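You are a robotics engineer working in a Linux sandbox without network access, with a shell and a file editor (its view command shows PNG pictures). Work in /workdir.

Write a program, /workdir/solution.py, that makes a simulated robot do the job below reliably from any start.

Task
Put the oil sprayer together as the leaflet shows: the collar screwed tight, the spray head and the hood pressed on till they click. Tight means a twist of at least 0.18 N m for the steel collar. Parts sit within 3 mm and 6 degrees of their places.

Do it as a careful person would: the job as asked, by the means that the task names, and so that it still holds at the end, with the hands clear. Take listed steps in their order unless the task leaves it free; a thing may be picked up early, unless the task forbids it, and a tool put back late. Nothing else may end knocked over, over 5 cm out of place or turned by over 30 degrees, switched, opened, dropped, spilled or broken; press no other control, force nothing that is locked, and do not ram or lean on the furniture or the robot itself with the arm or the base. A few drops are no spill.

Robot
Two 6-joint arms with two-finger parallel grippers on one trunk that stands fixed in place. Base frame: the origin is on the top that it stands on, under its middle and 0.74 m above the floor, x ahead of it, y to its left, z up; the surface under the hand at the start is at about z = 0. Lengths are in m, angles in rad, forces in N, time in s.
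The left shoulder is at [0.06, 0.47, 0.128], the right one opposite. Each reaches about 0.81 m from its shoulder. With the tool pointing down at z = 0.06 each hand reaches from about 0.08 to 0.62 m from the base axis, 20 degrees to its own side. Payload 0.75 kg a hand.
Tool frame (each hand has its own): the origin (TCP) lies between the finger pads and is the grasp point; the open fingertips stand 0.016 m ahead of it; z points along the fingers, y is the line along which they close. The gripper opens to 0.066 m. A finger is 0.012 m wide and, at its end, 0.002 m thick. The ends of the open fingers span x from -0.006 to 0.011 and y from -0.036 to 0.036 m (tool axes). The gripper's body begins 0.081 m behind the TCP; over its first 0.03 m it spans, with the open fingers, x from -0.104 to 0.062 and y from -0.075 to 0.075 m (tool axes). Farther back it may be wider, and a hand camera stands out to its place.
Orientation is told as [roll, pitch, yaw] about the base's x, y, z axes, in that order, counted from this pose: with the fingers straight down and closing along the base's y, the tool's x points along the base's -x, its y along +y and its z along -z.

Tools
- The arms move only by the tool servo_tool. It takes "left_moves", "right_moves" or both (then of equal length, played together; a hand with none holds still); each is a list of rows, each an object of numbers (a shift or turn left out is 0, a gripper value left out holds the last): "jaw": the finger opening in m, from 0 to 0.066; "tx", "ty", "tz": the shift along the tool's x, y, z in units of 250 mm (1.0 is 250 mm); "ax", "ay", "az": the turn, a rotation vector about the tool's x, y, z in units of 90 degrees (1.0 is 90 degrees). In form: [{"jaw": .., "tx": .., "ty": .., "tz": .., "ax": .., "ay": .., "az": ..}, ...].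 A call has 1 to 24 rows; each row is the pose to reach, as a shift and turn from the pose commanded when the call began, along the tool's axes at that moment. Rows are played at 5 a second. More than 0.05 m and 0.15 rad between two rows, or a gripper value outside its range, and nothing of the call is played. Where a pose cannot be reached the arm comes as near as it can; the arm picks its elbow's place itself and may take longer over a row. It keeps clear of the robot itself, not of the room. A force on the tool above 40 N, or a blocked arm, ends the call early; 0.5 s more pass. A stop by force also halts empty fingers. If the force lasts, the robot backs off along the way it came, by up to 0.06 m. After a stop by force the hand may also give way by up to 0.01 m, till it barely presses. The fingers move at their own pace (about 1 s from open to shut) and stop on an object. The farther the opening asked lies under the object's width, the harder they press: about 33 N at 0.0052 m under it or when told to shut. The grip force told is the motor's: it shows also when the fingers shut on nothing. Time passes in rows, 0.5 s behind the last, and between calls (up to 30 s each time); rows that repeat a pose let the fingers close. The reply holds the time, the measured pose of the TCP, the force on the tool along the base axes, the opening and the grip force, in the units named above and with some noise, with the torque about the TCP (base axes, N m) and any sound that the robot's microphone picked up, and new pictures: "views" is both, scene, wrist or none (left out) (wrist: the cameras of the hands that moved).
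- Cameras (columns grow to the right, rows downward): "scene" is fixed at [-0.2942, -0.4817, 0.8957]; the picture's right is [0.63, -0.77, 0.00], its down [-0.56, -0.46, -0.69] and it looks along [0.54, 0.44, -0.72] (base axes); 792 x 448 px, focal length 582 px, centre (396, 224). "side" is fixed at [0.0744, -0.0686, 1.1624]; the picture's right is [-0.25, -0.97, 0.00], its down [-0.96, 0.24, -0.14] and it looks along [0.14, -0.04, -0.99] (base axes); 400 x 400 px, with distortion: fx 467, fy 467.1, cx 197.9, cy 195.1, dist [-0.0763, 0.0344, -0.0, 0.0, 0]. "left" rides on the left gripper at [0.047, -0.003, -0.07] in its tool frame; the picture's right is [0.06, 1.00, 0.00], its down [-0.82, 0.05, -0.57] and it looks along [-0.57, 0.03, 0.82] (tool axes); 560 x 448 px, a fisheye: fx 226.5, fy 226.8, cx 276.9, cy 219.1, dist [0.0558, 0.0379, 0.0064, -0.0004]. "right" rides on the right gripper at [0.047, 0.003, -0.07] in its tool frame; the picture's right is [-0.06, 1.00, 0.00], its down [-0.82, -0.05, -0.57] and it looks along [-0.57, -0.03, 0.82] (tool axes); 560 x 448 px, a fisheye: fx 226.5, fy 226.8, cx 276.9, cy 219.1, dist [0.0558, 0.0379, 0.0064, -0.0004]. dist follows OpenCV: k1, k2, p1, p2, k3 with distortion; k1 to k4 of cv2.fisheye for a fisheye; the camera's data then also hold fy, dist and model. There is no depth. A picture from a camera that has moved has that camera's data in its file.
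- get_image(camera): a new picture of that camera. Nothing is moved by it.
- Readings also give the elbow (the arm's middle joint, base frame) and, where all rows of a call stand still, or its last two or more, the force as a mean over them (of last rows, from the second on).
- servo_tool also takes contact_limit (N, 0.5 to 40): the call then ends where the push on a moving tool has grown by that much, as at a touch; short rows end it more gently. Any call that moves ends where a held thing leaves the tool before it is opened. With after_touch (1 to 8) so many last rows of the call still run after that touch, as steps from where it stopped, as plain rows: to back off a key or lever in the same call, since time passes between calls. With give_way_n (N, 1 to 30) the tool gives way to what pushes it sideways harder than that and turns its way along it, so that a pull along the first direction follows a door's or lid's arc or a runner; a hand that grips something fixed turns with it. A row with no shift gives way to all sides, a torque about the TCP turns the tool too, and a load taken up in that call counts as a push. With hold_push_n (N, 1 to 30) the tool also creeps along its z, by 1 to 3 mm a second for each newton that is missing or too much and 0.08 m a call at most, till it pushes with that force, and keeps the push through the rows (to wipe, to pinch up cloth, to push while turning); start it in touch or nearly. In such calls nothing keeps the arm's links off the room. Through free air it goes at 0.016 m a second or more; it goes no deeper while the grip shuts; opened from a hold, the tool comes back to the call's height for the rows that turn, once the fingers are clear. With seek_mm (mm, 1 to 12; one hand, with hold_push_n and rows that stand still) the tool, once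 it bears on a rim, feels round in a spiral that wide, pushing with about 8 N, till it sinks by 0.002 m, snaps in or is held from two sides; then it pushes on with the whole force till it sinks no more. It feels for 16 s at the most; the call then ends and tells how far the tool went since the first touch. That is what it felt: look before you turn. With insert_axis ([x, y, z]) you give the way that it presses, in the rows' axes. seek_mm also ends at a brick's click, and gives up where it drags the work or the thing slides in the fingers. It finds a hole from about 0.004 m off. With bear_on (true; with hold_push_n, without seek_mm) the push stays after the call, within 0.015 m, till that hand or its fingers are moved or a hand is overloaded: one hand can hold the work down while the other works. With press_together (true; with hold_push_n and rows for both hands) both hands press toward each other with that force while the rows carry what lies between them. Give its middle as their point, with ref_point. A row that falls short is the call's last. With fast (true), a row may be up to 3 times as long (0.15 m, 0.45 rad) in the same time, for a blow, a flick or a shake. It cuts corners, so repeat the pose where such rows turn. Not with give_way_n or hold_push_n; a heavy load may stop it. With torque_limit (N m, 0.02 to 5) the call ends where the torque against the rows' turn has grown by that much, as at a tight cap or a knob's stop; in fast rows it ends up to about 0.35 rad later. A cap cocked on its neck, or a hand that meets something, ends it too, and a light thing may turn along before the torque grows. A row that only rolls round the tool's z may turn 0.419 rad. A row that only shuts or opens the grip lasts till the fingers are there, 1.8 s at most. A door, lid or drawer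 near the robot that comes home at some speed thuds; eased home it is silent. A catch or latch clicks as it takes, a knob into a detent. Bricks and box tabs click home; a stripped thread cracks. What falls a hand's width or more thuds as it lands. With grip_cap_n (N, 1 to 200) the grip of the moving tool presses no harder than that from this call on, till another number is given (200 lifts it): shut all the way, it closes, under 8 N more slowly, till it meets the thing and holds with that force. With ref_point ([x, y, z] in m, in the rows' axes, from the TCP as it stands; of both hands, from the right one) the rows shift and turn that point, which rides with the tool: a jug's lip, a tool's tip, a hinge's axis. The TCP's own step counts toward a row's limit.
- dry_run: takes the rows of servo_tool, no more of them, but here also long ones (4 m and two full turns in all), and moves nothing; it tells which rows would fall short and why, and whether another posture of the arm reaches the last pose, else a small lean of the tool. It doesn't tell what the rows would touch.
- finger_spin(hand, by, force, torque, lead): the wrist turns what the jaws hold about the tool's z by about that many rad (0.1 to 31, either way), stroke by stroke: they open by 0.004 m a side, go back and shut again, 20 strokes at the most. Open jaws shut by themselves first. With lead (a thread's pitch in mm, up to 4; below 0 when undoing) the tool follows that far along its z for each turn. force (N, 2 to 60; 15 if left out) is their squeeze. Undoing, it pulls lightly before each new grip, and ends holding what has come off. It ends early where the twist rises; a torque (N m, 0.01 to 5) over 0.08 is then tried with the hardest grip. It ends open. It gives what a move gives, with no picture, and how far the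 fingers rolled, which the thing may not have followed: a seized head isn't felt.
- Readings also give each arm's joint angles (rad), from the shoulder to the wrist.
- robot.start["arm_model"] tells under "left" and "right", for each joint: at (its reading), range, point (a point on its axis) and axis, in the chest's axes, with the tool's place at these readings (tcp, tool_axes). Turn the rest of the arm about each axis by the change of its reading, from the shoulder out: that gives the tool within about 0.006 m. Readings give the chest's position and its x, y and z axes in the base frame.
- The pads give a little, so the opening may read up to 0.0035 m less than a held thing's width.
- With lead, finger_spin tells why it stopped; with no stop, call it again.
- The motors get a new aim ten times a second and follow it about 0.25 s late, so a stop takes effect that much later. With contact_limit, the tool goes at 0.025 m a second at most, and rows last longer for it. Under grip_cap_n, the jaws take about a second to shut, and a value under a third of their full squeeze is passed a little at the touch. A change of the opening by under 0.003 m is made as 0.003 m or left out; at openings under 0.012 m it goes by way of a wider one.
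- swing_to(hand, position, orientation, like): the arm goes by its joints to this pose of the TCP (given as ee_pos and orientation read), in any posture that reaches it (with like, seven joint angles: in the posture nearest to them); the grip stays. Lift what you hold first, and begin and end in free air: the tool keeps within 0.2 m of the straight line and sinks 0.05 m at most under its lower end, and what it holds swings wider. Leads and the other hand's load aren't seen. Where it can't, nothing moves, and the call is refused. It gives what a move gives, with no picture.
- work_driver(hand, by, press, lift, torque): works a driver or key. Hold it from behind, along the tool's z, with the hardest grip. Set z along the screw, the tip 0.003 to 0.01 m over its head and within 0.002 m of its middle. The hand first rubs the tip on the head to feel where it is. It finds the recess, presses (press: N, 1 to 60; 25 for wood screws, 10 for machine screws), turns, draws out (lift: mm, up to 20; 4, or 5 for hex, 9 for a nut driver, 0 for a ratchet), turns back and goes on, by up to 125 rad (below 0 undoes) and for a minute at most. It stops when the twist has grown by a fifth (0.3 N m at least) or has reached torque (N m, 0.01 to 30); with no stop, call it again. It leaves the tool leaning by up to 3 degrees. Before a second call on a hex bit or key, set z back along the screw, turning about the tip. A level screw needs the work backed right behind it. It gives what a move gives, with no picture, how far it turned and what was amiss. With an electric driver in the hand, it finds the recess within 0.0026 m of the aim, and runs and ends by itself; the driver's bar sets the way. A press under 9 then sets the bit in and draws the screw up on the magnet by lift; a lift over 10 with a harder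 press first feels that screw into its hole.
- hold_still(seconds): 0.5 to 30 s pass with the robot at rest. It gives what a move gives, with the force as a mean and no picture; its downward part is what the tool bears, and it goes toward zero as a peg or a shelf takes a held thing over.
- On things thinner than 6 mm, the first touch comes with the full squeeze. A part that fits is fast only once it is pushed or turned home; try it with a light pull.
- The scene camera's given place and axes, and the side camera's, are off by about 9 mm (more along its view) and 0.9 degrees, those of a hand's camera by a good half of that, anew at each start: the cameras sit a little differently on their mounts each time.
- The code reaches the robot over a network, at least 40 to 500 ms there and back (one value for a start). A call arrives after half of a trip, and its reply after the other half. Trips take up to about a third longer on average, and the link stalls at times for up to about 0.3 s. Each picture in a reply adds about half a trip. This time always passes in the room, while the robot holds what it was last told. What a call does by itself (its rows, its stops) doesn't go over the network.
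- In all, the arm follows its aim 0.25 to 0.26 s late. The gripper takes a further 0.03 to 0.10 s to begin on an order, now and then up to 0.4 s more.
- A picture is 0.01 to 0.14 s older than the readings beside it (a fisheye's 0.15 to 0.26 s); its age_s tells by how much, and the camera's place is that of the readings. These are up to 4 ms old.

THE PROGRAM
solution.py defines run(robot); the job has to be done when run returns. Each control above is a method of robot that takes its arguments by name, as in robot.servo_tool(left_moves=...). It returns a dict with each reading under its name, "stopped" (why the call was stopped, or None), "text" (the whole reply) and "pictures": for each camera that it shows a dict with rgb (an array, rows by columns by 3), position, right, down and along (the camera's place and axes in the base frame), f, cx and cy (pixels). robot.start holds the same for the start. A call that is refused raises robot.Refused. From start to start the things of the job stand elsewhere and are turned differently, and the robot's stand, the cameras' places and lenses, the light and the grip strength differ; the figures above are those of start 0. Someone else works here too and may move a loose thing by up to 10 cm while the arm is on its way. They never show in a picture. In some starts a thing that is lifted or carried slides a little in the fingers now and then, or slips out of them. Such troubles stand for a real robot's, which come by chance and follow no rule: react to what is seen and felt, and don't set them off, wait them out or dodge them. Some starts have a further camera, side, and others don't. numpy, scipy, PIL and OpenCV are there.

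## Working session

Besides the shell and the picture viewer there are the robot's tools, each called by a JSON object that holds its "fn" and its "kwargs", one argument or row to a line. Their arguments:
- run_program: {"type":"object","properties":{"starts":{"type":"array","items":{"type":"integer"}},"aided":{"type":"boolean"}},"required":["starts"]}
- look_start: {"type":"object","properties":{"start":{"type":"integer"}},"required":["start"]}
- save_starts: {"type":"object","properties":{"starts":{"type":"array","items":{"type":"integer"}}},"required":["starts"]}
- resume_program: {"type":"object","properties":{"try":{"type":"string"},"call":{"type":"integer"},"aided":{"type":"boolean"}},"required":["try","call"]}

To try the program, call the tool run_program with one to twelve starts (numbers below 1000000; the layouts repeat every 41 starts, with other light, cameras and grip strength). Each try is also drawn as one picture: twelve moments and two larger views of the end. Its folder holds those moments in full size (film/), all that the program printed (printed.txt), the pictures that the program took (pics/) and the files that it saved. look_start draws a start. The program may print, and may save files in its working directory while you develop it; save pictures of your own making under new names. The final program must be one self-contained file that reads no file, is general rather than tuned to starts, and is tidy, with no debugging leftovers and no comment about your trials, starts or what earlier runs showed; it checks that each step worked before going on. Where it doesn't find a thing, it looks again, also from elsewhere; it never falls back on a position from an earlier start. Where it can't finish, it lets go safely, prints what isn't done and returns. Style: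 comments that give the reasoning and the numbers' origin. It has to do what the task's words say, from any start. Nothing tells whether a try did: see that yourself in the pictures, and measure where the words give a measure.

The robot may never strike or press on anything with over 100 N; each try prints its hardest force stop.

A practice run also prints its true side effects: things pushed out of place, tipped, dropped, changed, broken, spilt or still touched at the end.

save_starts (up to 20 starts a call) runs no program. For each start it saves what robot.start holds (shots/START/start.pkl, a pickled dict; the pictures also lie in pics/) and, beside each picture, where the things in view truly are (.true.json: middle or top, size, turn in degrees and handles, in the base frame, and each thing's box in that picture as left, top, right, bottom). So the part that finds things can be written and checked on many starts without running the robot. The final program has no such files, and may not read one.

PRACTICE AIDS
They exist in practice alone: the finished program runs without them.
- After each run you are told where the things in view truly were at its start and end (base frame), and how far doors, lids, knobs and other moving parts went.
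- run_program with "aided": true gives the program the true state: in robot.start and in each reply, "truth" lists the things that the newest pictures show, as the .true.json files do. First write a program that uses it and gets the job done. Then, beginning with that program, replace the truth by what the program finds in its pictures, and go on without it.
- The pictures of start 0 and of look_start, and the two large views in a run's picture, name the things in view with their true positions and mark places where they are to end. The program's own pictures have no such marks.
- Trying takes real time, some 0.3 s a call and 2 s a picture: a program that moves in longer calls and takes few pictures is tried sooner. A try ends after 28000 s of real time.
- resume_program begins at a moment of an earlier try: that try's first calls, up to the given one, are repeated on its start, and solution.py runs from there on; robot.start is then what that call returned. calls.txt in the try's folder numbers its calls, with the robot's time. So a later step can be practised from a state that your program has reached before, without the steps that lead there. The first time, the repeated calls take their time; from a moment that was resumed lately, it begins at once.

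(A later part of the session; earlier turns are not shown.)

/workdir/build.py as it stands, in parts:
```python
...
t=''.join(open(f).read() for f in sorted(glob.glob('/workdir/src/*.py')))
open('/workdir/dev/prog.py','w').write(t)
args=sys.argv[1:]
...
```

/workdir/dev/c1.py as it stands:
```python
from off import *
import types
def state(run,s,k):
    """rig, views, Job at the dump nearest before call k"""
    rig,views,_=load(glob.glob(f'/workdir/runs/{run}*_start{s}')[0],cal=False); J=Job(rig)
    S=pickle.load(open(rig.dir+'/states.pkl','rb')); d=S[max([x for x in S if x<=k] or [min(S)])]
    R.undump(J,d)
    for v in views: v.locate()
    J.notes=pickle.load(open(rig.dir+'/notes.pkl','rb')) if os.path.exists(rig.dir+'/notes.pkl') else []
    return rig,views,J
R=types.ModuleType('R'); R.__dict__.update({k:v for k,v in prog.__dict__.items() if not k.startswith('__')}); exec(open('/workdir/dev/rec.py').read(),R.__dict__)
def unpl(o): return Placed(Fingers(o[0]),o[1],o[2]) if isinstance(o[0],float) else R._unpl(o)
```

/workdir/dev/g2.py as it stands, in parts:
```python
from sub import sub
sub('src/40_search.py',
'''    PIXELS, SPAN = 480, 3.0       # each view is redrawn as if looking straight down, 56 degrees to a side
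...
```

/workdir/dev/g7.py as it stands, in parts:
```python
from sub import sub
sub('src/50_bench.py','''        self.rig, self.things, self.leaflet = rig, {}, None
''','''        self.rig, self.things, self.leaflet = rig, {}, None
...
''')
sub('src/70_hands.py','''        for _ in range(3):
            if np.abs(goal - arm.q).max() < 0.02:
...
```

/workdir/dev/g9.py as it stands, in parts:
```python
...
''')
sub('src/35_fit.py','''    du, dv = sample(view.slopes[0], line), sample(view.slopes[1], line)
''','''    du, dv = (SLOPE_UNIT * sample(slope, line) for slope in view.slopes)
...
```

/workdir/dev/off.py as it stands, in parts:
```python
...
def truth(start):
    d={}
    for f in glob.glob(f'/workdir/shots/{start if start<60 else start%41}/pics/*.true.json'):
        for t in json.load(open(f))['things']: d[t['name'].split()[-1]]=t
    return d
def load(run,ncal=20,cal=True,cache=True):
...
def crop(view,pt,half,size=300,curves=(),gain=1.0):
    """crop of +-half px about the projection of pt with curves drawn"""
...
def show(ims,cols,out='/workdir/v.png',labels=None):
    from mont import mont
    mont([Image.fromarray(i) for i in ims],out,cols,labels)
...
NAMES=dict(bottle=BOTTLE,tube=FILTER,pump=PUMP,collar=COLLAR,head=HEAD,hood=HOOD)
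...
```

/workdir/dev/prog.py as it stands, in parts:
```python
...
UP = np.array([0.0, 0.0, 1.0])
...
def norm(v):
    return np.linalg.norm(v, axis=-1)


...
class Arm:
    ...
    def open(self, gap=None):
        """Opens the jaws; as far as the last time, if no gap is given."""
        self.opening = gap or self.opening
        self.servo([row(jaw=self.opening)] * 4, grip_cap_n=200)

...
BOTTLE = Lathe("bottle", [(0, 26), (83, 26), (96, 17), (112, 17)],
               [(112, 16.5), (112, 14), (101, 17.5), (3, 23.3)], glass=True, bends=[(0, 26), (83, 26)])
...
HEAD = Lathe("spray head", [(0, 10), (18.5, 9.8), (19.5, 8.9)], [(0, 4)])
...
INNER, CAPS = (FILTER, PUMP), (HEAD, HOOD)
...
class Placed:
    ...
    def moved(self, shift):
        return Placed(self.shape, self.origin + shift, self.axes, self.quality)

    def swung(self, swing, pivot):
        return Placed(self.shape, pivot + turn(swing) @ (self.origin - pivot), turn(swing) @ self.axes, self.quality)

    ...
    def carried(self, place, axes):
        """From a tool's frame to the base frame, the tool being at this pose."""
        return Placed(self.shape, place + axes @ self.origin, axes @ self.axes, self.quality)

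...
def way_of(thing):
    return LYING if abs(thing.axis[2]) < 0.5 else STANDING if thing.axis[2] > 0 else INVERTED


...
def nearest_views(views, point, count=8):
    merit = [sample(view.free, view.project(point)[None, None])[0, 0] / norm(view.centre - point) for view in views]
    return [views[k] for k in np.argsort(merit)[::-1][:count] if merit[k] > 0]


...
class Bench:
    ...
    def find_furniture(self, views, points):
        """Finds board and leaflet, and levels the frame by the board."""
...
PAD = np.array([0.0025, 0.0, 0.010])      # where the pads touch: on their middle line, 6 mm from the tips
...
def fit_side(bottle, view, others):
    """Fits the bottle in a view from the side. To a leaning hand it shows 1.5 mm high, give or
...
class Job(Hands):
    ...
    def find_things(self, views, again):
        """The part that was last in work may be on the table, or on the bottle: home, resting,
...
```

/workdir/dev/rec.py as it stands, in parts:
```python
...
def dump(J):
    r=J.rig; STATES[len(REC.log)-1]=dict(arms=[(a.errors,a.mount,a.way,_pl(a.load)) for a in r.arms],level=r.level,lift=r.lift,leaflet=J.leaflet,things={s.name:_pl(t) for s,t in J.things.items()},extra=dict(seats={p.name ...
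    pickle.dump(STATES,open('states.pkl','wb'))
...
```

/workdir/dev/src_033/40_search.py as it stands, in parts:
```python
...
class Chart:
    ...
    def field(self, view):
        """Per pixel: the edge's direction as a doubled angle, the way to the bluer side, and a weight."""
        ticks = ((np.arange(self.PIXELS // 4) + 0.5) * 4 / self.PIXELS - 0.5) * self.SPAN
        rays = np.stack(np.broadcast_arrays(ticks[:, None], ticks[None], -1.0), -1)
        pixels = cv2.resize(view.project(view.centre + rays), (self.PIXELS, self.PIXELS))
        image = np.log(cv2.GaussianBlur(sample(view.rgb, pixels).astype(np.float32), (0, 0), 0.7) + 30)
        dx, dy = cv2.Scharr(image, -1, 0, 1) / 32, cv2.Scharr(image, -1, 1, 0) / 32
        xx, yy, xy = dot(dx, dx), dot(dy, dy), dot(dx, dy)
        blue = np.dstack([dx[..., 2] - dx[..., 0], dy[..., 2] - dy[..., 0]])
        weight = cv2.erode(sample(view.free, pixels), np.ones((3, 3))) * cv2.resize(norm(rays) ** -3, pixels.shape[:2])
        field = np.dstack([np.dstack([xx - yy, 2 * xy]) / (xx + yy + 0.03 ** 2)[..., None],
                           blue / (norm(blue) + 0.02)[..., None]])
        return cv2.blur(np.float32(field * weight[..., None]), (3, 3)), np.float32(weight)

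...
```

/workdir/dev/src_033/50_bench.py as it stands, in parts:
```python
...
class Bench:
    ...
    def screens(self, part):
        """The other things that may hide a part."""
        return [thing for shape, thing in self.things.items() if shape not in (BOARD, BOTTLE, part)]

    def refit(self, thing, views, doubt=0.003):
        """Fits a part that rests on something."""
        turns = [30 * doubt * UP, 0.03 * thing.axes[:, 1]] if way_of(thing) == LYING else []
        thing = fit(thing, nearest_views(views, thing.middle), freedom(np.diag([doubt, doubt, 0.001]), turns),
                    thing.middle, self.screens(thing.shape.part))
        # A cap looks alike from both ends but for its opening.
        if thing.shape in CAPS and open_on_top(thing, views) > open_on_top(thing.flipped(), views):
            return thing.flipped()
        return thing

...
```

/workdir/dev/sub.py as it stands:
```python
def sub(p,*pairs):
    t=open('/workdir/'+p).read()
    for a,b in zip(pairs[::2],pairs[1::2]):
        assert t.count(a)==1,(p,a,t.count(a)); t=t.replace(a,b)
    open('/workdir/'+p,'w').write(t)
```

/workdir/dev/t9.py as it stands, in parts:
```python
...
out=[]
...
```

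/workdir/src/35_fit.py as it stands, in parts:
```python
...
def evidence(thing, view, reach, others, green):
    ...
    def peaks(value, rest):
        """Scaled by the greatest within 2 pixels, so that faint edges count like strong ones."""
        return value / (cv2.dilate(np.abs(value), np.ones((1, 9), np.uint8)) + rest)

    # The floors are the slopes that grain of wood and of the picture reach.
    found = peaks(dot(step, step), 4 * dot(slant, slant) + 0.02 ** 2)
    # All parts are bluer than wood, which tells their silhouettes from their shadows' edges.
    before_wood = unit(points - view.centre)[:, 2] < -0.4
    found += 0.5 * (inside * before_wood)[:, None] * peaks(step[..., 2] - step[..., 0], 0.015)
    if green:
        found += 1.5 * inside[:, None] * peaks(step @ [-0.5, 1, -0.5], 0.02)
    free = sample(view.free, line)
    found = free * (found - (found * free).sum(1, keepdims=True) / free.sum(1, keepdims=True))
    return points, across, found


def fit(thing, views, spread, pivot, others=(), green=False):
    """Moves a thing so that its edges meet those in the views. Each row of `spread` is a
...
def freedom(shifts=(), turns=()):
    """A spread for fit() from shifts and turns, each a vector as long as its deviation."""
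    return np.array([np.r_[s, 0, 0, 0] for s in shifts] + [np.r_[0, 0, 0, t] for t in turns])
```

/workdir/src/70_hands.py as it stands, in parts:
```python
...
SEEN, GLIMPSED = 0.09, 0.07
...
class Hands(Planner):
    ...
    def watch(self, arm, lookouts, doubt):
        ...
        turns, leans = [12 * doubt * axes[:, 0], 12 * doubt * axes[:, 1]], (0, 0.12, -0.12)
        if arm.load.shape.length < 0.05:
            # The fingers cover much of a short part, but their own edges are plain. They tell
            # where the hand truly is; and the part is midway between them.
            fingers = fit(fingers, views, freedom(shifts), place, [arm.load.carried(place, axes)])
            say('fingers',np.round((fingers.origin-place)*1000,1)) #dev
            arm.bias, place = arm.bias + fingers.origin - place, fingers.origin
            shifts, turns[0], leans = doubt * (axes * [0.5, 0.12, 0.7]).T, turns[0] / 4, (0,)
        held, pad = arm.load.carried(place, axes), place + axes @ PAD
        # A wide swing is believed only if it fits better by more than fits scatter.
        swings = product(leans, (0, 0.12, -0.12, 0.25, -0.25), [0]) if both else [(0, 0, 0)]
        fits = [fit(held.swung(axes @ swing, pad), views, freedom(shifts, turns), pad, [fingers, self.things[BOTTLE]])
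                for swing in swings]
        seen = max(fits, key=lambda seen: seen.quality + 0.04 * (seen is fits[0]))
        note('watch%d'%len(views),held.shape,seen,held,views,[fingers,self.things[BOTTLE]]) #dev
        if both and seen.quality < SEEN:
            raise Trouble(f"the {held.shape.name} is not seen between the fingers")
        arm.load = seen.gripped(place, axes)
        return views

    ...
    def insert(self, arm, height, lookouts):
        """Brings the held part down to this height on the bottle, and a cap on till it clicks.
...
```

View /workdir/v.png

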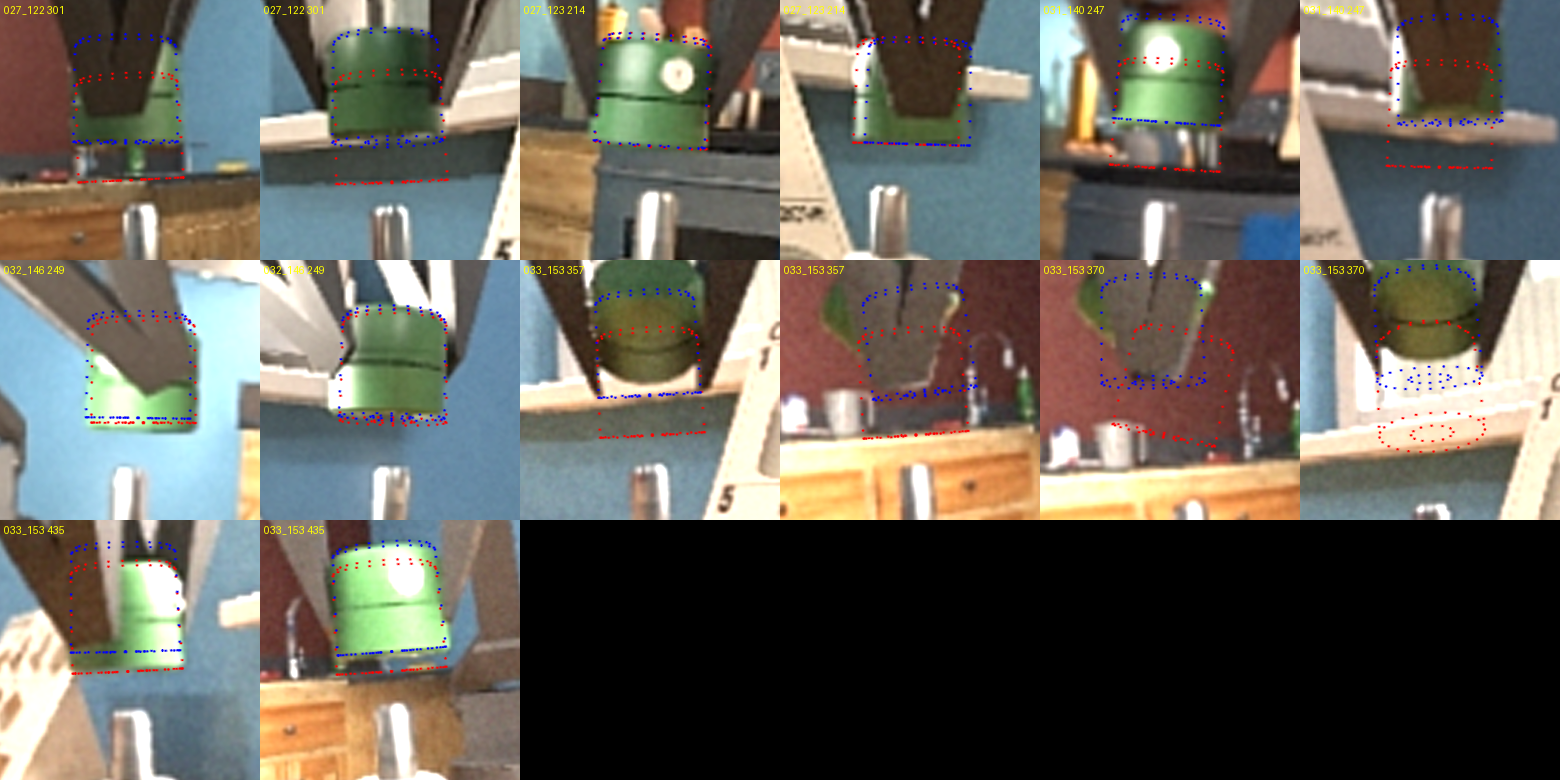

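```bash
cd /workdir && cat > /tmp/e.py <<'E'
import sys; sys.path.insert(0,'/workdir/dev')
from sub import sub
sub('src/35_fit.py','''        found += 1.5 * inside[:, None] * peaks(step @ [-0.5, 1, -0.5], 0.02)''','''        found = found / 3 + inside[:, None] * peaks(step @ [-0.5, 1, -0.5], 0.02) / 2''')
sub('src/50_bench.py','thing.middle, self.screens(thing.shape.part))','thing.middle, self.screens(thing.shape.part), green=thing.shape is HEAD)')
sub('src/70_hands.py','''        held, pad = arm.load.carried(place, axes), place + axes @ PAD
''','''        held, pad, others = arm.load.carried(place, axes), place + axes @ PAD, [fingers, self.things[BOTTLE]]
        # The room's edges can pass for the head's ends. Its green tells that it is there, and how
        # high; but no more than that, as a flank may be white with glare.
        green = fit(held, views, freedom(shifts, turns), pad, others, green=True) if held.shape is HEAD else None
        if green:
            held, shifts = held.moved((green.middle - held.middle) * UP), shifts * [1, 1, 0.3]
''','''        fits = [fit(held.swung(axes @ swing, pad), views, freedom(shifts, turns), pad, [fingers, self.things[BOTTLE]])
                for swing in swings]
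''','''        fits = [fit(held.swung(axes @ swing, pad), views, freedom(shifts, turns), pad, others) for swing in swings]
''','if both and seen.quality < SEEN:','if both and (green or seen).quality < SEEN:')
E
python3 /tmp/e.py; python3 build.py dev/rec.py dev/main.py; cd dev; (python3 h5.py 0 > /tmp/h5a.txt 2>&1 &) ; timeout 570 python3 h5.py 1 > /tmp/h5b.txt 2>&1; sort -n /tmp/h5a.txt /tmp/h5b.txt
```

```text
 0 010 0 bo 0.06/0.00  tu 0.45/0.04  pu 0.26/0.03  co 0.16/0.09  he 0.38/0.17  ho 0.55/0.06 
 0 027 123 bo 0.09/0.00  tu 0.46/0.04  pu 0.29/0.02  co 0.13/0.07  he 0.41/0.18  ho 0.56/0.06 
 1 010 1 bo 0.10/0.00  tu 0.48/0.05  pu 0.23/0.03  co 0.18/0.07  he 0.48/0.18  ho 0.49/0.08 
 1 027 124 bo 0.09/0.00  tu 0.59/0.03  pu 0.29/0.03  co 0.16/0.08  he 0.48/0.18  ho 0.51/0.08 
 2 027 125 bo 0.12/0.00  tu 0.42/0.05  pu 0.16/0.04  co 0.17/0.09  he 0.44/0.19  ho 0.49/0.06 
 2 028 125 bo 0.12/0.00  tu 0.41/0.04  pu 0.16/0.04  co 0.16/0.10  he 0.44/0.20  ho 0.48/0.07 
 3 027 126 bo 0.07/0.00  tu 0.61/0.06  pu 0.25/0.03  co 0.18/0.09  he 0.42/0.16  ho 0.56/0.08 
 3 028 126 bo 0.07/0.00  tu 0.65/0.06  pu 0.26/0.04  co 0.18/0.09  he 0.43/0.16  ho 0.58/0.08 
 4 027 127 bo 0.08/0.00  tu 0.63/0.04  pu 0.25/0.02  co 0.13/0.06  he 0.41/0.19  ho 0.62/0.10 
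 5 027 128 bo 0.08/0.00  tu 0.57/0.04  pu 0.31/0.03  co 0.16/0.08  he 0.37/0.14  ho 0.57/0.06 
 6 010 6 bo 0.05/0.00  tu 0.50/0.07  pu 0.24/0.04  co 0.19/0.10  he 0.32/0.10  ho 0.31/0.06 
 6 027 129 bo 0.11/0.00  tu 0.65/0.06  pu 0.28/0.03  co 0.15/0.08  he 0.42/0.15  ho 0.60/0.07 
 7 030 130 bo 0.05/0.00  tu 0.32/0.05  pu 0.25/0.03  co 0.17/0.08  he 0.40/0.15  ho 0.37/0.08 
 8 030 131 bo 0.05/0.00  tu 0.54/0.06  pu 0.22/0.03  co 0.20/0.10  he 0.42/0.14  ho 0.53/0.08 
 9 010 9 bo 0.03/0.00  tu 0.44/0.05  pu 0.23/0.04  co 0.19/0.09  he 0.38/0.18  ho 0.56/0.07 
 9 030 132 bo 0.06/0.00  tu 0.54/0.04  pu 0.28/0.02  co 0.14/0.08  he 0.38/0.18  ho 0.58/0.07 
10 010 10 bo 0.07/0.00  tu 0.69/0.67! pu 0.24/0.03  co 0.19/0.07  he 0.38/0.17  ho 0.51/0.05 
10 030 133 bo 0.05/0.01  tu 0.60/0.53!WRONG pu 0.23/0.04  co 0.18/0.08  he 0.38/0.14  ho 0.53/0.07 
10 031 133 bo 0.06/0.01  tu 0.57/0.54!WRONG pu 0.21/0.03  co 0.19/0.09  he 0.35/0.14  ho 0.53/0.07 
11 031 134 bo 0.08/0.00  tu 0.56/0.05  pu 0.22/0.03  co 0.11/0.06  he 0.38/0.15  ho 0.57/0.07 
12 031 135 bo 0.07/0.00  tu 0.54/0.05  pu 0.30/0.03  co 0.17/0.08  he 0.43/0.18  ho 0.63/0.06 
13 031 136 bo 0.03/0.00  tu 0.41/0.05  pu 0.22/0.04  co 0.14/0.05  he 0.26/0.10  ho 0.59/0.06 
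14 010 14 bo 0.06/0.00  tu 0.58/0.04  pu 0.30/0.03  co 0.17/0.08  he 0.35/0.18  ho 0.55/0.06 
14 030 137 bo 0.06/0.00  tu 0.64/0.04  pu 0.35/0.02  co 0.17/0.09  he 0.35/0.19  ho 0.60/0.07 
14 031 137 bo 0.06/0.00  tu 0.61/0.04  pu 0.31/0.02  co 0.17/0.11  he 0.36/0.18  ho 0.58/0.07 
15 010 15 bo 0.03/0.00  tu 0.25/0.07  pu 0.19/0.04  co 0.14/0.11! he 0.35/0.15  ho 0.33/0.07 
15 030 138 bo 0.09/0.00  tu 0.27/0.04  pu 0.22/0.03  co 0.15/0.10! he 0.36/0.14  ho 0.50/0.07 
16 031 139 bo 0.05/0.00  tu 0.49/0.07  pu 0.19/0.03  co 0.18/0.10  he 0.36/0.14  ho 0.57/0.08 
17 031 140 bo 0.03/0.00  tu 0.42/0.05  pu 0.31/0.04  co 0.17/0.09  he 0.31/0.12  ho 0.42/0.07 
18 022 100 bo 0.07/0.00  tu 0.44/0.06  pu 0.26/0.04  co 0.17/0.08  he 0.43/0.14  ho 0.50/0.09 
18 029 100 bo 0.07/0.00  tu 0.47/0.06  pu 0.25/0.03  co 0.18/0.08  he 0.44/0.15  ho 0.51/0.08 
18 032 141 bo 0.07/0.00  tu 0.53/0.05  pu 0.23/0.04  co 0.16/0.09  he 0.43/0.17  ho 0.60/0.12 
19 022 101 bo 0.11/0.00  tu 0.48/0.04  pu 0.18/0.04  co 0.19/0.08  he 0.43/0.18  ho 0.59/0.08 
19 032 142 bo 0.10/0.00  tu 0.41/0.04  pu 0.17/0.04  co 0.17/0.09  he 0.43/0.19  ho 0.58/0.08 
20 022 102 bo 0.06/0.01  tu 0.41/0.06  pu 0.12/0.04  co 0.13/0.09! he 0.38/0.16  ho 0.50/0.07 
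20 029 102 bo 0.06/0.01  tu 0.44/0.05  pu 0.13/0.04  co 0.13/0.08  he 0.38/0.17  ho 0.52/0.08 
20 032 143 bo 0.06/0.01  tu 0.37/0.04  pu 0.15/0.03  co 0.13/0.09! he 0.39/0.17  ho 0.50/0.07 
21 022 103 bo 0.08/0.00  tu 0.42/0.05  pu 0.23/0.03  co 0.17/0.07  he 0.39/0.13  ho 0.52/0.08 
21 029 103 bo 0.08/0.00  tu 0.43/0.04  pu 0.23/0.03  co 0.17/0.06  he 0.40/0.14  ho 0.53/0.08 
21 032 144 bo 0.09/0.00  tu 0.25/0.06  pu 0.25/0.04  co 0.14/0.05  he 0.45/0.16  ho 0.55/0.09 
22 022 104 bo 0.08/0.00  tu 0.50/0.05  pu 0.33/0.04  co 0.19/0.07  he 0.40/0.14  ho 0.61/0.06 
22 029 104 bo 0.08/0.00  tu 0.48/0.05  pu 0.32/0.04  co 0.19/0.08  he 0.40/0.15  ho 0.61/0.07 
22 032 145 bo 0.08/0.00  tu 0.47/0.05  pu 0.33/0.04  co 0.19/0.08  he 0.38/0.15  ho 0.60/0.07 
23 022 105 bo 0.08/0.00  tu 0.50/0.05  pu 0.25/0.03  co 0.15/0.04  he 0.40/0.19  ho 0.51/0.07 
23 029 105 bo 0.08/0.01  tu 0.49/0.05  pu 0.26/0.03  co 0.14/0.03  he 0.38/0.18  ho 0.52/0.07 
23 032 146 bo 0.10/0.00  tu 0.37/0.07  pu 0.25/0.04  co 0.16/0.06  he 0.40/0.17  ho 0.56/0.08 
24 023 106 bo 0.08/0.00  tu 0.56/0.04  pu 0.26/0.03  co 0.14/0.05  he 0.39/0.15  ho 0.61/0.09 
24 032 147 bo 0.08/0.01  tu 0.47/0.06  pu 0.23/0.03  co 0.14/0.07  he 0.39/0.14  ho 0.58/0.08 
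25 023 107 bo 0.04/0.00  tu 0.46/0.06  pu 0.23/0.04  co 0.17/0.09  he 0.35/0.14  ho 0.58/0.08 
25 024 107 bo 0.04/0.00  tu 0.46/0.06  pu 0.23/0.04  co 0.17/0.09  he 0.35/0.14  ho 0.58/0.08 
25 025 107 bo 0.04/0.00  tu 0.46/0.06  pu 0.23/0.04  co 0.17/0.09  he 0.35/0.14  ho 0.58/0.08 
25 026 107 bo 0.04/0.00  tu 0.46/0.05  pu 0.23/0.04  co 0.17/0.09  he 0.35/0.14  ho 0.60/0.07 
25 033 148 bo 0.06/0.00  tu 0.47/0.05  pu 0.20/0.04  co 0.15/0.09  he 0.34/0.15  ho 0.64/0.11 
26 010 26 bo 0.06/0.00  tu 0.31/0.06  pu 0.21/0.03  co 0.16/0.09  he 0.41/0.15  ho 0.54/0.08 
26 023 108 bo 0.07/0.00  tu 0.20/0.04  pu 0.24/0.03  co 0.16/0.07  he 0.40/0.14  ho 0.47/0.09 
26 033 149 bo 0.06/0.00  tu 0.33/0.04  pu 0.24/0.03  co 0.17/0.08  he 0.44/0.15  ho 0.50/0.09 
27 010 27 bo 0.10/0.00  tu 0.21/0.06  pu 0.24/0.04  co 0.11/0.05  he 0.40/0.17  ho 0.46/0.05 
27 023 109 bo 0.09/0.00  tu 0.28/0.05  pu 0.26/0.03  co 0.18/0.09  he 0.46/0.19  ho 0.55/0.08 
27 033 150 bo 0.11/0.00  tu 0.33/0.04  pu 0.31/0.03  co 0.13/0.08  he 0.46/0.18  ho 0.51/0.08 
28 010 28 bo 0.07/0.00  tu 0.48/0.05  pu 0.31/0.04  co 0.17/0.06  he 0.32/0.16  ho 0.56/0.07 
28 023 110 bo 0.08/0.00  tu 0.52/0.05  pu 0.24/0.04  co 0.12/0.05  he 0.34/0.17  ho 0.52/0.08 
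28 033 151 bo 0.05/0.00  tu 0.42/0.08  pu 0.25/0.04  co 0.16/0.07  he 0.35/0.18  ho 0.48/0.08 
29 023 111 bo 0.06/0.00  tu 0.48/0.06  pu 0.30/0.04  co 0.14/0.07  he 0.37/0.13  ho 0.56/0.07 
29 033 152 bo 0.07/0.00  tu 0.54/0.04  pu 0.29/0.04  co 0.18/0.07  he 0.41/0.18  ho 0.55/0.08 
30 023 112 bo 0.02/0.00  tu 0.29/0.06  pu 0.21/0.03  co 0.14/0.04  he 0.34/0.12  ho 0.16/0.07 
30 026 112 bo 0.03/0.00  tu 0.31/0.06  pu 0.19/0.04  co 0.15/0.04  he 0.33/0.11  ho 0.19/0.08 
30 033 153 the hood was not found bo 0.07/0.00  tu 0.29/0.06  pu 0.15/0.03  co 0.14/0.06  he 0.05/0.04!WRONG ho 0.13/0.06 
31 026 113 bo 0.10/0.00  tu 0.59/0.06  pu 0.28/0.03  co 0.15/0.06  he 0.42/0.19  ho 0.58/0.08 
31 033 154 bo 0.05/0.00  tu 0.54/0.07  pu 0.24/0.03  co 0.17/0.08  he 0.39/0.17  ho 0.49/0.06 
32 023 114 bo 0.04/0.01  tu 0.23/0.06  pu 0.18/0.04  co 0.13/0.09! he 0.35/0.13  ho 0.42/0.09 
32 026 114 bo 0.04/0.00  tu 0.22/0.06  pu 0.19/0.04  co 0.14/0.09! he 0.37/0.13  ho 0.40/0.09 
33 023 115 bo 0.10/0.00  tu 0.58/0.05  pu 0.31/0.04  co 0.14/0.04  he 0.30/0.13  ho 0.51/0.05 
34 010 34 bo 0.08/0.00  tu 0.48/0.05  pu 0.21/0.02  co 0.19/0.06  he 0.43/0.15  ho 0.55/0.07 
34 023 116 bo 0.08/0.00  tu 0.44/0.05  pu 0.19/0.03  co 0.18/0.07  he 0.41/0.15  ho 0.52/0.08 
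34 028 116 bo 0.07/0.00  tu 0.45/0.05  pu 0.19/0.03  co 0.18/0.06  he 0.41/0.15  ho 0.50/0.08 
```

```bash
cd /workdir/dev && sleep 60; sort -n /tmp/h5a.txt /tmp/h5b.txt | tail -12; cat off.py | head -70; cat > t15.py <<'E'
from c1 import *
d=glob.glob('/workdir/runs/033_start153')[0]
rig,views,pts=load(d); views=views[:20]; J=Job(rig); J.find_furniture(views,pts); T=truth(153%41)
print({k:(v['centre'],v['tilt']) for k,v in T.items()})
orig=J.refit
def refit(g,v,doubt=0.003):
    t=orig(g,v,doubt)
    if t.shape in CAPS: print(t.shape.name,way_of(g),np.round(t.middle,3),'g %.2f q %.2f'%(g.quality,t.quality))
    return t
J.refit=refit
try: J.find_things(views,False)
except Trouble as e: print(e)
ims=[]
for n in T:
    if NAMES.get(n) in CAPS:
        p=np.array(T[n]['centre'])
        for v in nearest_views(views,p,6): ims.append(crop(v,p,227*0.04/norm(v.centre-p),260,[],1.0))
show(ims,6)
E
python3 t15.py
```

```text
31 026 113 bo 0.10/0.00  tu 0.59/0.06  pu 0.28/0.03  co 0.15/0.06  he 0.42/0.19  ho 0.58/0.08 
31 033 154 bo 0.05/0.00  tu 0.54/0.07  pu 0.24/0.03  co 0.17/0.08  he 0.39/0.17  ho 0.49/0.06 
32 023 114 bo 0.04/0.01  tu 0.23/0.06  pu 0.18/0.04  co 0.13/0.09! he 0.35/0.13  ho 0.42/0.09 
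32 026 114 bo 0.04/0.00  tu 0.22/0.06  pu 0.19/0.04  co 0.14/0.09! he 0.37/0.13  ho 0.40/0.09 
33 023 115 bo 0.10/0.00  tu 0.58/0.05  pu 0.31/0.04  co 0.14/0.04  he 0.30/0.13  ho 0.51/0.05 
34 010 34 bo 0.08/0.00  tu 0.48/0.05  pu 0.21/0.02  co 0.19/0.06  he 0.43/0.15  ho 0.55/0.07 
34 023 116 bo 0.08/0.00  tu 0.44/0.05  pu 0.19/0.03  co 0.18/0.07  he 0.41/0.15  ho 0.52/0.08 
34 028 116 bo 0.07/0.00  tu 0.45/0.05  pu 0.19/0.03  co 0.18/0.06  he 0.41/0.15  ho 0.50/0.08 
36 026 118 bo 0.05/0.00  tu 0.60/0.04  pu 0.32/0.03  co 0.17/0.07  he 0.41/0.13  ho 0.53/0.06 
38 026 120 bo 0.11/0.00  tu 0.45/0.06  pu 0.24/0.03  co 0.16/0.07  he 0.40/0.16  ho 0.57/0.06 
39 028 121 bo 0.07/0.00  tu 0.55/0.08  pu 0.24/0.04  co 0.13/0.06  he 0.32/0.10  ho 0.52/0.05 
40 027 122 bo 0.07/0.00  tu 0.59/0.06  pu 0.29/0.04  co 0.21/0.08  he 0.48/0.17  ho 0.60/0.12 
import sys,pickle,json,glob,os,re
sys.path.insert(0,'/workdir/dev'); sys.path.insert(0,'/workdir')
from prog import *
import prog; prog.say=print; prog.note=prog.st=prog.dump=lambda *a,**k:None
from PIL import Image
np.set_printoptions(precision=4,suppress=True,linewidth=200)
class Fake:
    def __init__(s,start): s.start=start
def truth(start):
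    d={}
    for f in glob.glob(f'/workdir/shots/{start if start<60 else start%41}/pics/*.true.json'):
        for t in json.load(open(f))['things']: d[t['name'].split()[-1]]=t
    return d
def load(run,ncal=20,cal=True,cache=True):
    if not run.startswith('/'): run=glob.glob(f'/workdir/runs/{run}*')[0]
    log=pickle.load(open(run+'/log.pkl','rb'))
    if isinstance(log[0],dict): log=[('x',{},r) for r in log]
    if 'arm_model' not in log[0][2]: log.insert(0,('start',{},pickle.load(open('/workdir/shots/'+run.split('start')[-1]+'/start.pkl','rb'))))
    rig=Rig(Fake(log[0][2])); views=[]
    for k,(n,kw,r) in enumerate(log[1:],1):
        if 'left_ee_pos' in r:
            rig.reply=r
            for a in rig.arms: a.read()
        for a in rig.arms:
            if a.name in r.get('pictures',{}):
                v=View(a,r['pictures'][a.name]); v.k=k; v.both=[(b.q.copy(),b.gap) for b in rig.arms]; views.append(v)
    pts=None
    if cal:
        f=run+'/cal.pkl'
        if cache and os.path.exists(f):
            st,pts=pickle.load(open(f,'rb'))
            for a,s in zip(rig.arms,st): a.errors,a.mount=s
        else:
            pts=calibrate(rig.arms,views[:ncal]); pickle.dump(([(a.errors,a.mount) for a in rig.arms],pts),open(f,'wb'))
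        for v in views: v.locate()
    rig.log=log; rig.start=int(run.split('start')[-1]); rig.dir=run
    return rig,views,pts
def circle(c,r,axis=UP,n=48):
    axis=unit(np.asarray(axis,float)); a=unit(cross(axis,np.array([0.3,0.9,0.1]))); b=cross(axis,a); t=np.linspace(0,2*np.pi,n+1)[:,None]
    return np.asarray(c)+r*(a*np.cos(t)+b*np.sin(t))
def crop(view,pt,half,size=300,curves=(),gain=1.0):
    """crop of +-half px about the projection of pt with curves drawn"""
    c=view.project(np.asarray(pt,float)); s=size/(2*half)
    M=np.array([[s,0,size/2-0.5-s*c[0]],[0,s,size/2-0.5-s*c[1]]])
    im=cv2.warpAffine(view.rgb,M,(size,size),flags=cv2.INTER_CUBIC)
    if gain!=1: im=np.clip(im*float(gain),0,255).astype('u1')
    cols=[(255,0,0),(0,0,255),(0,200,0),(255,0,255),(0,200,200)]
    for k,cu in enumerate(curves):
        p=view.project(cu)*s+M[:,2]
        for x in p: cv2.circle(im,(int(x[0]*16),int(x[1]*16)),10,cols[k%5],-1,cv2.LINE_AA,4)
    return im
def show(ims,cols,out='/workdir/v.png',labels=None):
    from mont import mont
    mont([Image.fromarray(i) for i in ims],out,cols,labels)
def rect(view,o,ex,ey,xr,yr,s=4,step=10,gain=1.0,gamma=1.0,curves=()):
    """picture on the plane o+x*ex+y*ey (mm ranges), s px per mm"""
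    x=np.arange(xr[0]*s,xr[1]*s)/s; y=np.arange(yr[0]*s,yr[1]*s)/s
    P=view.project(o+x[None,:,None]/1000*ex+y[:,None,None]/1000*ey).astype('f4')
    im=cv2.remap(view.rgb,P[...,0],P[...,1],cv2.INTER_CUBIC)
    im=np.clip(255*(im/255.*gain)**gamma,0,255).astype('u1')
    if step:
        for gx in range(int(np.ceil(xr[0]/step))*step,int(xr[1]),step):
            cv2.putText(im,str(gx),(int((gx-xr[0])*s)-8,im.shape[0]-4),0,0.33,(255,255,0))
            for gy in range(int(np.ceil(yr[0]/step))*step,int(yr[1]),step):
                cv2.circle(im,(int((gx-xr[0])*s),int((gy-yr[0])*s)),1,(255,0,0) if gx and gy else (0,255,255),-1)
        for gy in range(int(np.ceil(yr[0]/step))*step,int(yr[1]),step): cv2.putText(im,str(gy),(0,int((gy-yr[0])*s)+3),0,0.33,(255,255,0))
    return im
def other_pose(rig,v):
    i=1-rig.arms.index(v.arm); return rig.arms[i].pose(v.both[i][0])
NAMES=dict(bottle=BOTTLE,tube=FILTER,pump=PUMP,collar=COLLAR,head=HEAD,hood=HOOD)
{'bottle': ([0.313, -0.228, 0.068], 0), 'tube': ([0.403, -0.038, 0.059], 0), 'pump': ([0.339, 0.046, 0.023], 81), 'collar': ([0.445, 0.094, 0.027], 0), 'head': ([0.227, 0.095, 0.022], 0), 'hood': ([0.361, -0.151, 0.032], 0), 'block': ([0.335, 0.135, 0.032], 0), 'board': ([0.343, -0.029, 0.006], 0), 'leaflet': ([0.619, 0.043, 0.133], 0)}
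hood standing [0.525 0.196 0.02 ] g 0.28 q 0.06
hood standing [ 0.126 -0.015  0.02 ] g 0.21 q 0.01
hood standing [ 0.358 -0.156  0.032] g 0.55 q 0.23
hood standing [0.433 0.087 0.032] g 0.42 q 0.06
hood lying [ 0.172 -0.06   0.019] g 0.54 q 0.08
hood lying [ 0.173 -0.027  0.019] g 0.46 q 0.10
hood lying [0.43  0.384 0.019] g 0.38 q 0.06
hood lying [-0.003  0.09   0.019] g 0.38 q 0.11
hood lying [0.434 0.094 0.03 ] g 0.65 q 0.11
hood lying [ 0.394 -0.008  0.031] g 0.42 q 0.05
hood lying [ 0.304 -0.234  0.031] g 0.40 q 0.06
hood lying [0.216 0.046 0.031] g 0.39 q 0.08
search hood merit 0.126 ('standing', array([ 0.3584, -0.1555,  0.0317]), 0.23, dict_values([]))
spray head standing [ 0.16  -0.052  0.01 ] g 0.51 q 0.03
spray head standing [ 0.16  -0.072  0.01 ] g 0.46 q 0.04
spray head standing [0.347 0.04  0.021] g 0.71 q 0.07
spray head standing [0.374 0.04  0.022] g 0.69 q 0.04
spray head lying [ 0.157 -0.042  0.01 ] g 0.67 q 0.06
spray head lying [ 0.157 -0.064  0.01 ] g 0.64 q 0.07
spray head lying [ 0.156 -0.015  0.01 ] g 0.63 q 0.06
spray head lying [0.156 0.006 0.01 ] g 0.59 q 0.06
spray head lying [0.378 0.041 0.022] g 0.77 q 0.03
spray head lying [0.458 0.092 0.022] g 0.77 q 0.03
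spray head lying [0.348 0.039 0.022] g 0.71 q 0.04
spray head lying [0.205 0.072 0.022] g 0.62 q 0.03
search spray head merit 0.048 ('standing', array([0.3471, 0.0401, 0.0214]), 0.07, dict_values([]))
search filter tube merit 0.292 ('standing', array([ 0.4007, -0.0408,  0.0583]), 0.26, dict_values([]))
search bottle merit 0.075 ('standing', array([ 0.3092, -0.233 ,  0.0682]), 0.16, dict_values([0.0]))
search pump merit 0.150 ('lying', array([0.3348, 0.0445, 0.0231]), 0.25, dict_values([]))
search collar merit 0.142 ('standing', array([0.4434, 0.0916, 0.0272]), 0.21, dict_values([]))
the hood was not found
```

View /workdir/v.png

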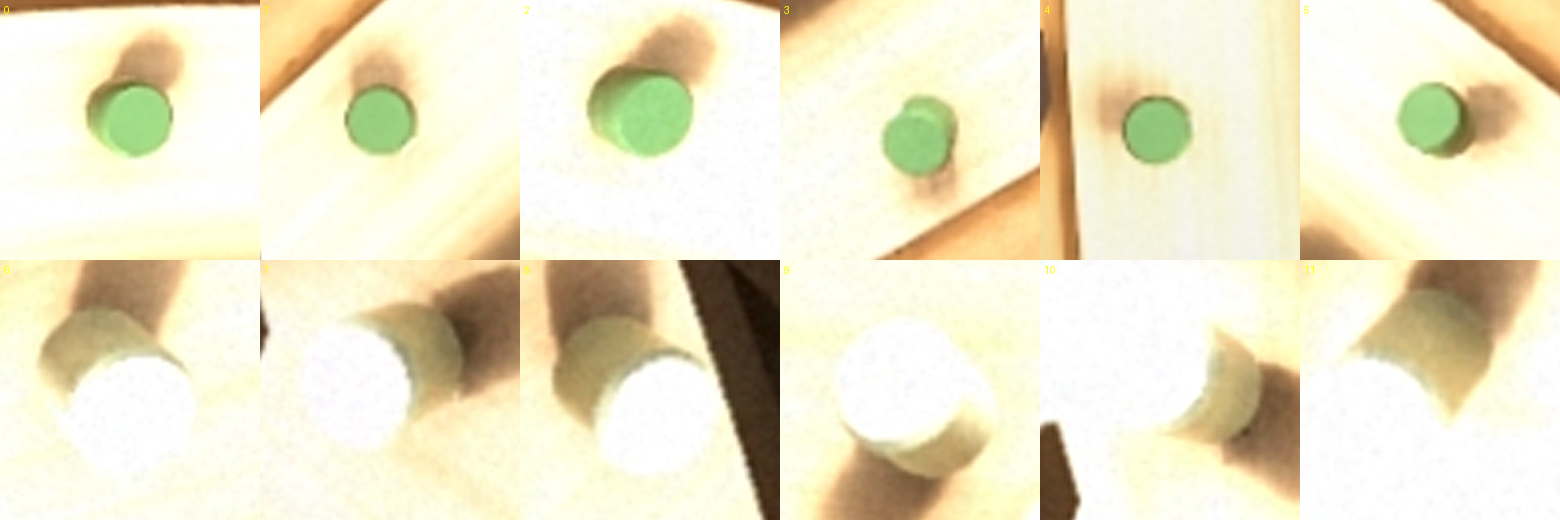

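```bash
cd /workdir && cat > /tmp/e.py <<'E'
import sys; sys.path.insert(0,'/workdir/dev')
from sub import sub
sub('src/40_search.py','''        blue = np.dstack([dx[..., 2] - dx[..., 0], dy[..., 2] - dy[..., 0]])
''','''        cool = np.dstack([dx @ [-1, 0.6, 0.4], dy @ [-1, 0.6, 0.4]])
''','''                           blue / (norm(blue) + 0.02)[..., None]])''','''                           cool / (norm(cool) + 0.015)[..., None]])''',
'''the way to the bluer side, and a weight."""''','''the way to the less red side (wood is
        redder than any part), and a weight."""''')
E
python3 /tmp/e.py; python3 build.py dev/rec.py dev/main.py; cd dev; cp /tmp/h5a.txt /tmp/h5a0.txt; cp /tmp/h5b.txt /tmp/h5b0.txt; python3 t15.py | grep search; (python3 h5.py 0 > /tmp/h5a.txt 2>&1 &) ; (python3 h5.py 1 > /tmp/h5b.txt 2>&1 &) ; sleep 540
```

```text
search hood merit 0.117 ('standing', array([ 0.3584, -0.1555,  0.0318]), 0.23, dict_values([]))
search spray head merit 0.279 ('standing', array([0.2236, 0.0946, 0.0212]), 0.25, dict_values([]))
search filter tube merit 0.282 ('standing', array([ 0.4007, -0.0408,  0.0583]), 0.26, dict_values([]))
search bottle merit 0.074 ('standing', array([ 0.3092, -0.233 ,  0.0682]), 0.16, dict_values([0.0]))
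search pump merit 0.140 ('lying', array([0.3348, 0.0445, 0.0231]), 0.25, dict_values([]))
search collar merit 0.140 ('standing', array([0.4434, 0.0916, 0.0272]), 0.21, dict_values([]))
```

```bash
cd /workdir/dev; while pgrep -f h5.py >/dev/null; do sleep 5; done; cat > t16.py <<'E'
import re,numpy as np
def rd(fs):
    D={}
    for f in fs:
        for l in open(f):
            k=tuple(l.split()[1:3]); D[k]=(l,{a:(float(b),float(c),d) for a,b,c,d in re.findall(r'(\w\w) (\d\.\d\d)/(\d\.\d\d)[! ](WRONG)?',l)})
    return D
A=rd(['/tmp/h5a0.txt','/tmp/h5b0.txt']); B=rd(['/tmp/h5a.txt','/tmp/h5b.txt'])
for p in 'bo tu pu co he ho'.split():
    for D in (A,B):
        x=np.array([v[1][p][:2] for v in D.values()]); print(p,len(x),np.percentile(x[:,0],[0,5,50]).round(2),'second',np.percentile(x[:,1],[50,95,100]).round(2),[k for k,v in D.items() if v[1][p][2]])
for k,v in B.items():
    if '!' in v[0] or 'not' in v[0]: print(v[0].rstrip())
E
python3 t16.py; cat t11.py | head -30
```

```text
bo 79 [0.02 0.03 0.07] second [0.   0.01 0.01] []
bo 83 [0.02 0.03 0.07] second [0.   0.01 0.01] []
tu 79 [0.2  0.25 0.47] second [0.05 0.08 0.67] [('030', '133'), ('031', '133')]
tu 83 [0.19 0.24 0.45] second [0.05 0.08 0.66] [('030', '133'), ('031', '133')]
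pu 79 [0.12 0.16 0.24] second [0.03 0.04 0.04] []
pu 83 [0.12 0.16 0.23] second [0.03 0.04 0.04] []
co 79 [0.11 0.13 0.17] second [0.08 0.1  0.11] []
co 83 [0.1  0.12 0.16] second [0.08 0.1  0.11] []
he 79 [0.05 0.32 0.39] second [0.15 0.19 0.2 ] [('033', '153')]
he 83 [0.28 0.35 0.41] second [0.17 0.2  0.2 ] []
ho 79 [0.13 0.33 0.54] second [0.07 0.09 0.12] []
ho 83 [0.12 0.31 0.53] second [0.07 0.1  0.12] []
10 030 133 bo 0.05/0.01  tu 0.59/0.50!WRONG pu 0.22/0.04  co 0.18/0.08  he 0.40/0.18  ho 0.53/0.06
10 010 10 bo 0.07/0.00  tu 0.67/0.66! pu 0.23/0.03  co 0.19/0.07  he 0.40/0.17  ho 0.51/0.05
15 010 15 bo 0.03/0.00  tu 0.24/0.07  pu 0.18/0.04  co 0.13/0.11! he 0.36/0.16  ho 0.31/0.07
20 022 102 bo 0.06/0.01  tu 0.39/0.06  pu 0.12/0.04  co 0.13/0.09! he 0.41/0.17  ho 0.49/0.07
30 023 112 the hood was not found bo 0.02/0.00  tu 0.28/0.06  pu 0.21/0.04  co 0.14/0.04  he 0.38/0.13  ho 0.15/0.07
32 023 114 bo 0.04/0.01  tu 0.21/0.06  pu 0.17/0.04  co 0.12/0.09! he 0.38/0.14  ho 0.40/0.07
10 031 133 bo 0.06/0.01  tu 0.56/0.51!WRONG pu 0.21/0.03  co 0.19/0.09  he 0.38/0.15  ho 0.53/0.07
15 030 138 bo 0.09/0.00  tu 0.26/0.04  pu 0.21/0.02  co 0.15/0.10! he 0.37/0.15  ho 0.50/0.07
20 032 143 bo 0.06/0.01  tu 0.35/0.05  pu 0.15/0.03  co 0.13/0.09! he 0.41/0.18  ho 0.49/0.07
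30 033 153 the hood was not found bo 0.07/0.00  tu 0.28/0.06  pu 0.14/0.03  co 0.14/0.06  he 0.28/0.07  ho 0.12/0.06
import pickle,numpy as np
np.set_printoptions(precision=2,suppress=True,linewidth=200)
R=sum([pickle.load(open(f'/tmp/res{i}.pkl','rb')) for i in (0,1)],[])
for part in ('filter tube','pump','collar','spray head','hood'):
    A=np.array([r[3] for r in R if r[2]==part]); best=A[np.arange(len(A)),A[:,:,3].argmax(1)]
    d=A[:,:,:2]-best[:,None,:2]
    print(part,len(A),'\n  q',A[:,:,2].mean(0),'topq',A[:,:,3].mean(0)*10,'\n  lat rms',np.sqrt((d[...,0]**2).mean(0)),'>1',(abs(d[...,0])>1).sum(0),'z rms',np.sqrt((d[...,1]**2).mean(0)),'>2',(abs(d[...,1])>2).sum(0),'z mean',A[:,:,1].mean(0),'sd',A[:,:,1].std(0))
for r in R:
    if r[0]=='033_153' and r[2]=='spray head': print(r[1],r[3].tolist().__len__(),r[3].ravel())
```

```bash
cd /workdir/dev; cat t9.py | head -30; cat > t17.py <<'E'
from c1 import *
D=pickle.load(open(f'/tmp/sights{sys.argv[1]}.pkl','rb')); rng=np.random.default_rng(1); out=[]
for name,k,part,seen,was,others,item in D:
    qs=[];ns=[]; a=rng.uniform(0,6.3); sh=rng.uniform(0.02,0.1)*np.array([np.cos(a),np.sin(a),0])
    for v,ss,sw,so in item:
        v.free=np.float32(v.free); b=unpl(sw); o=[unpl(x) for x in so]
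        qs.append(fit_side(b,v,o).quality); ns.append(fit_side(b.moved(sh),v,o).quality)
        v.__dict__.pop('slopes',None); v.__dict__.pop('free')
    out.append((name,part,np.mean(qs),np.mean(ns),min(qs),max(ns)))
pickle.dump(out,open(f'/tmp/null{sys.argv[1]}.pkl','wb'))
E
(python3 t17.py 0 &  python3 t17.py 1; wait); python3 - <<'E'
import pickle,numpy as np
R=sum([pickle.load(open(f'/tmp/null{i}.pkl','rb')) for i in (0,1)],[])
for p in sorted({r[1] for r in R}):
    A=np.array([r[2:] for r in R if r[1]==p]); print(p,len(A),'true',np.percentile(A[:,0],[0,5,50]).round(3),'min single',A[:,2].min().round(3),'null',np.percentile(A[:,1],[50,90,100]).round(3),'single',np.percentile(A[:,3],[50,90,100]).round(3))
E
```

```text
from c1 import *
import copy,gc
out=[]
for d in sorted(glob.glob('/workdir/runs/03*_start*')+glob.glob('/workdir/runs/027_start*'))[int(sys.argv[1])::2]:
    run,s=d.split('/')[-1].split('_start')
    try: rig,views,J=state(run,s,999)
    except Exception as e: continue
    N=J.notes; V={v.k:v for v in views}; seenk=set()
    for i,(k,tag,name,seen,was,others,n) in enumerate(N):
        if tag=='watch2':
            vs=[v for v in views if v.k<=k][-2:]; item=[]
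            for v in vs:
                v.locate(); v.free; w=copy.copy(v); w.arm=None; w.free=np.uint8(w.free)
                sg=[x for x in N if x[0]==v.k and x[1]=='sight'][0]; item.append((w,sg[3],sg[4],sg[5]))
            out.append((run+'_'+s,k,name,seen,was,others,item))
    del rig,views,J,V; gc.collect()
pickle.dump(out,open(f'/tmp/sights{sys.argv[1]}.pkl','wb')); print(len(out))
collar 36 true [0.109 0.142 0.182] min single 0.1 null [0.041 0.06  0.073] single [0.055 0.077 0.094]
filter tube 38 true [0.14  0.148 0.189] min single 0.091 null [0.067 0.112 0.174] single [0.085 0.137 0.197]
hood 32 true [0.13  0.139 0.167] min single 0.096 null [0.043 0.06  0.064] single [0.052 0.074 0.093]
pump 33 true [0.12  0.138 0.168] min single 0.115 null [0.052 0.077 0.113] single [0.057 0.114 0.183]
spray head 36 true [0.14  0.143 0.167] min single 0.128 null [0.042 0.055 0.061] single [0.049 0.068 0.091]
```

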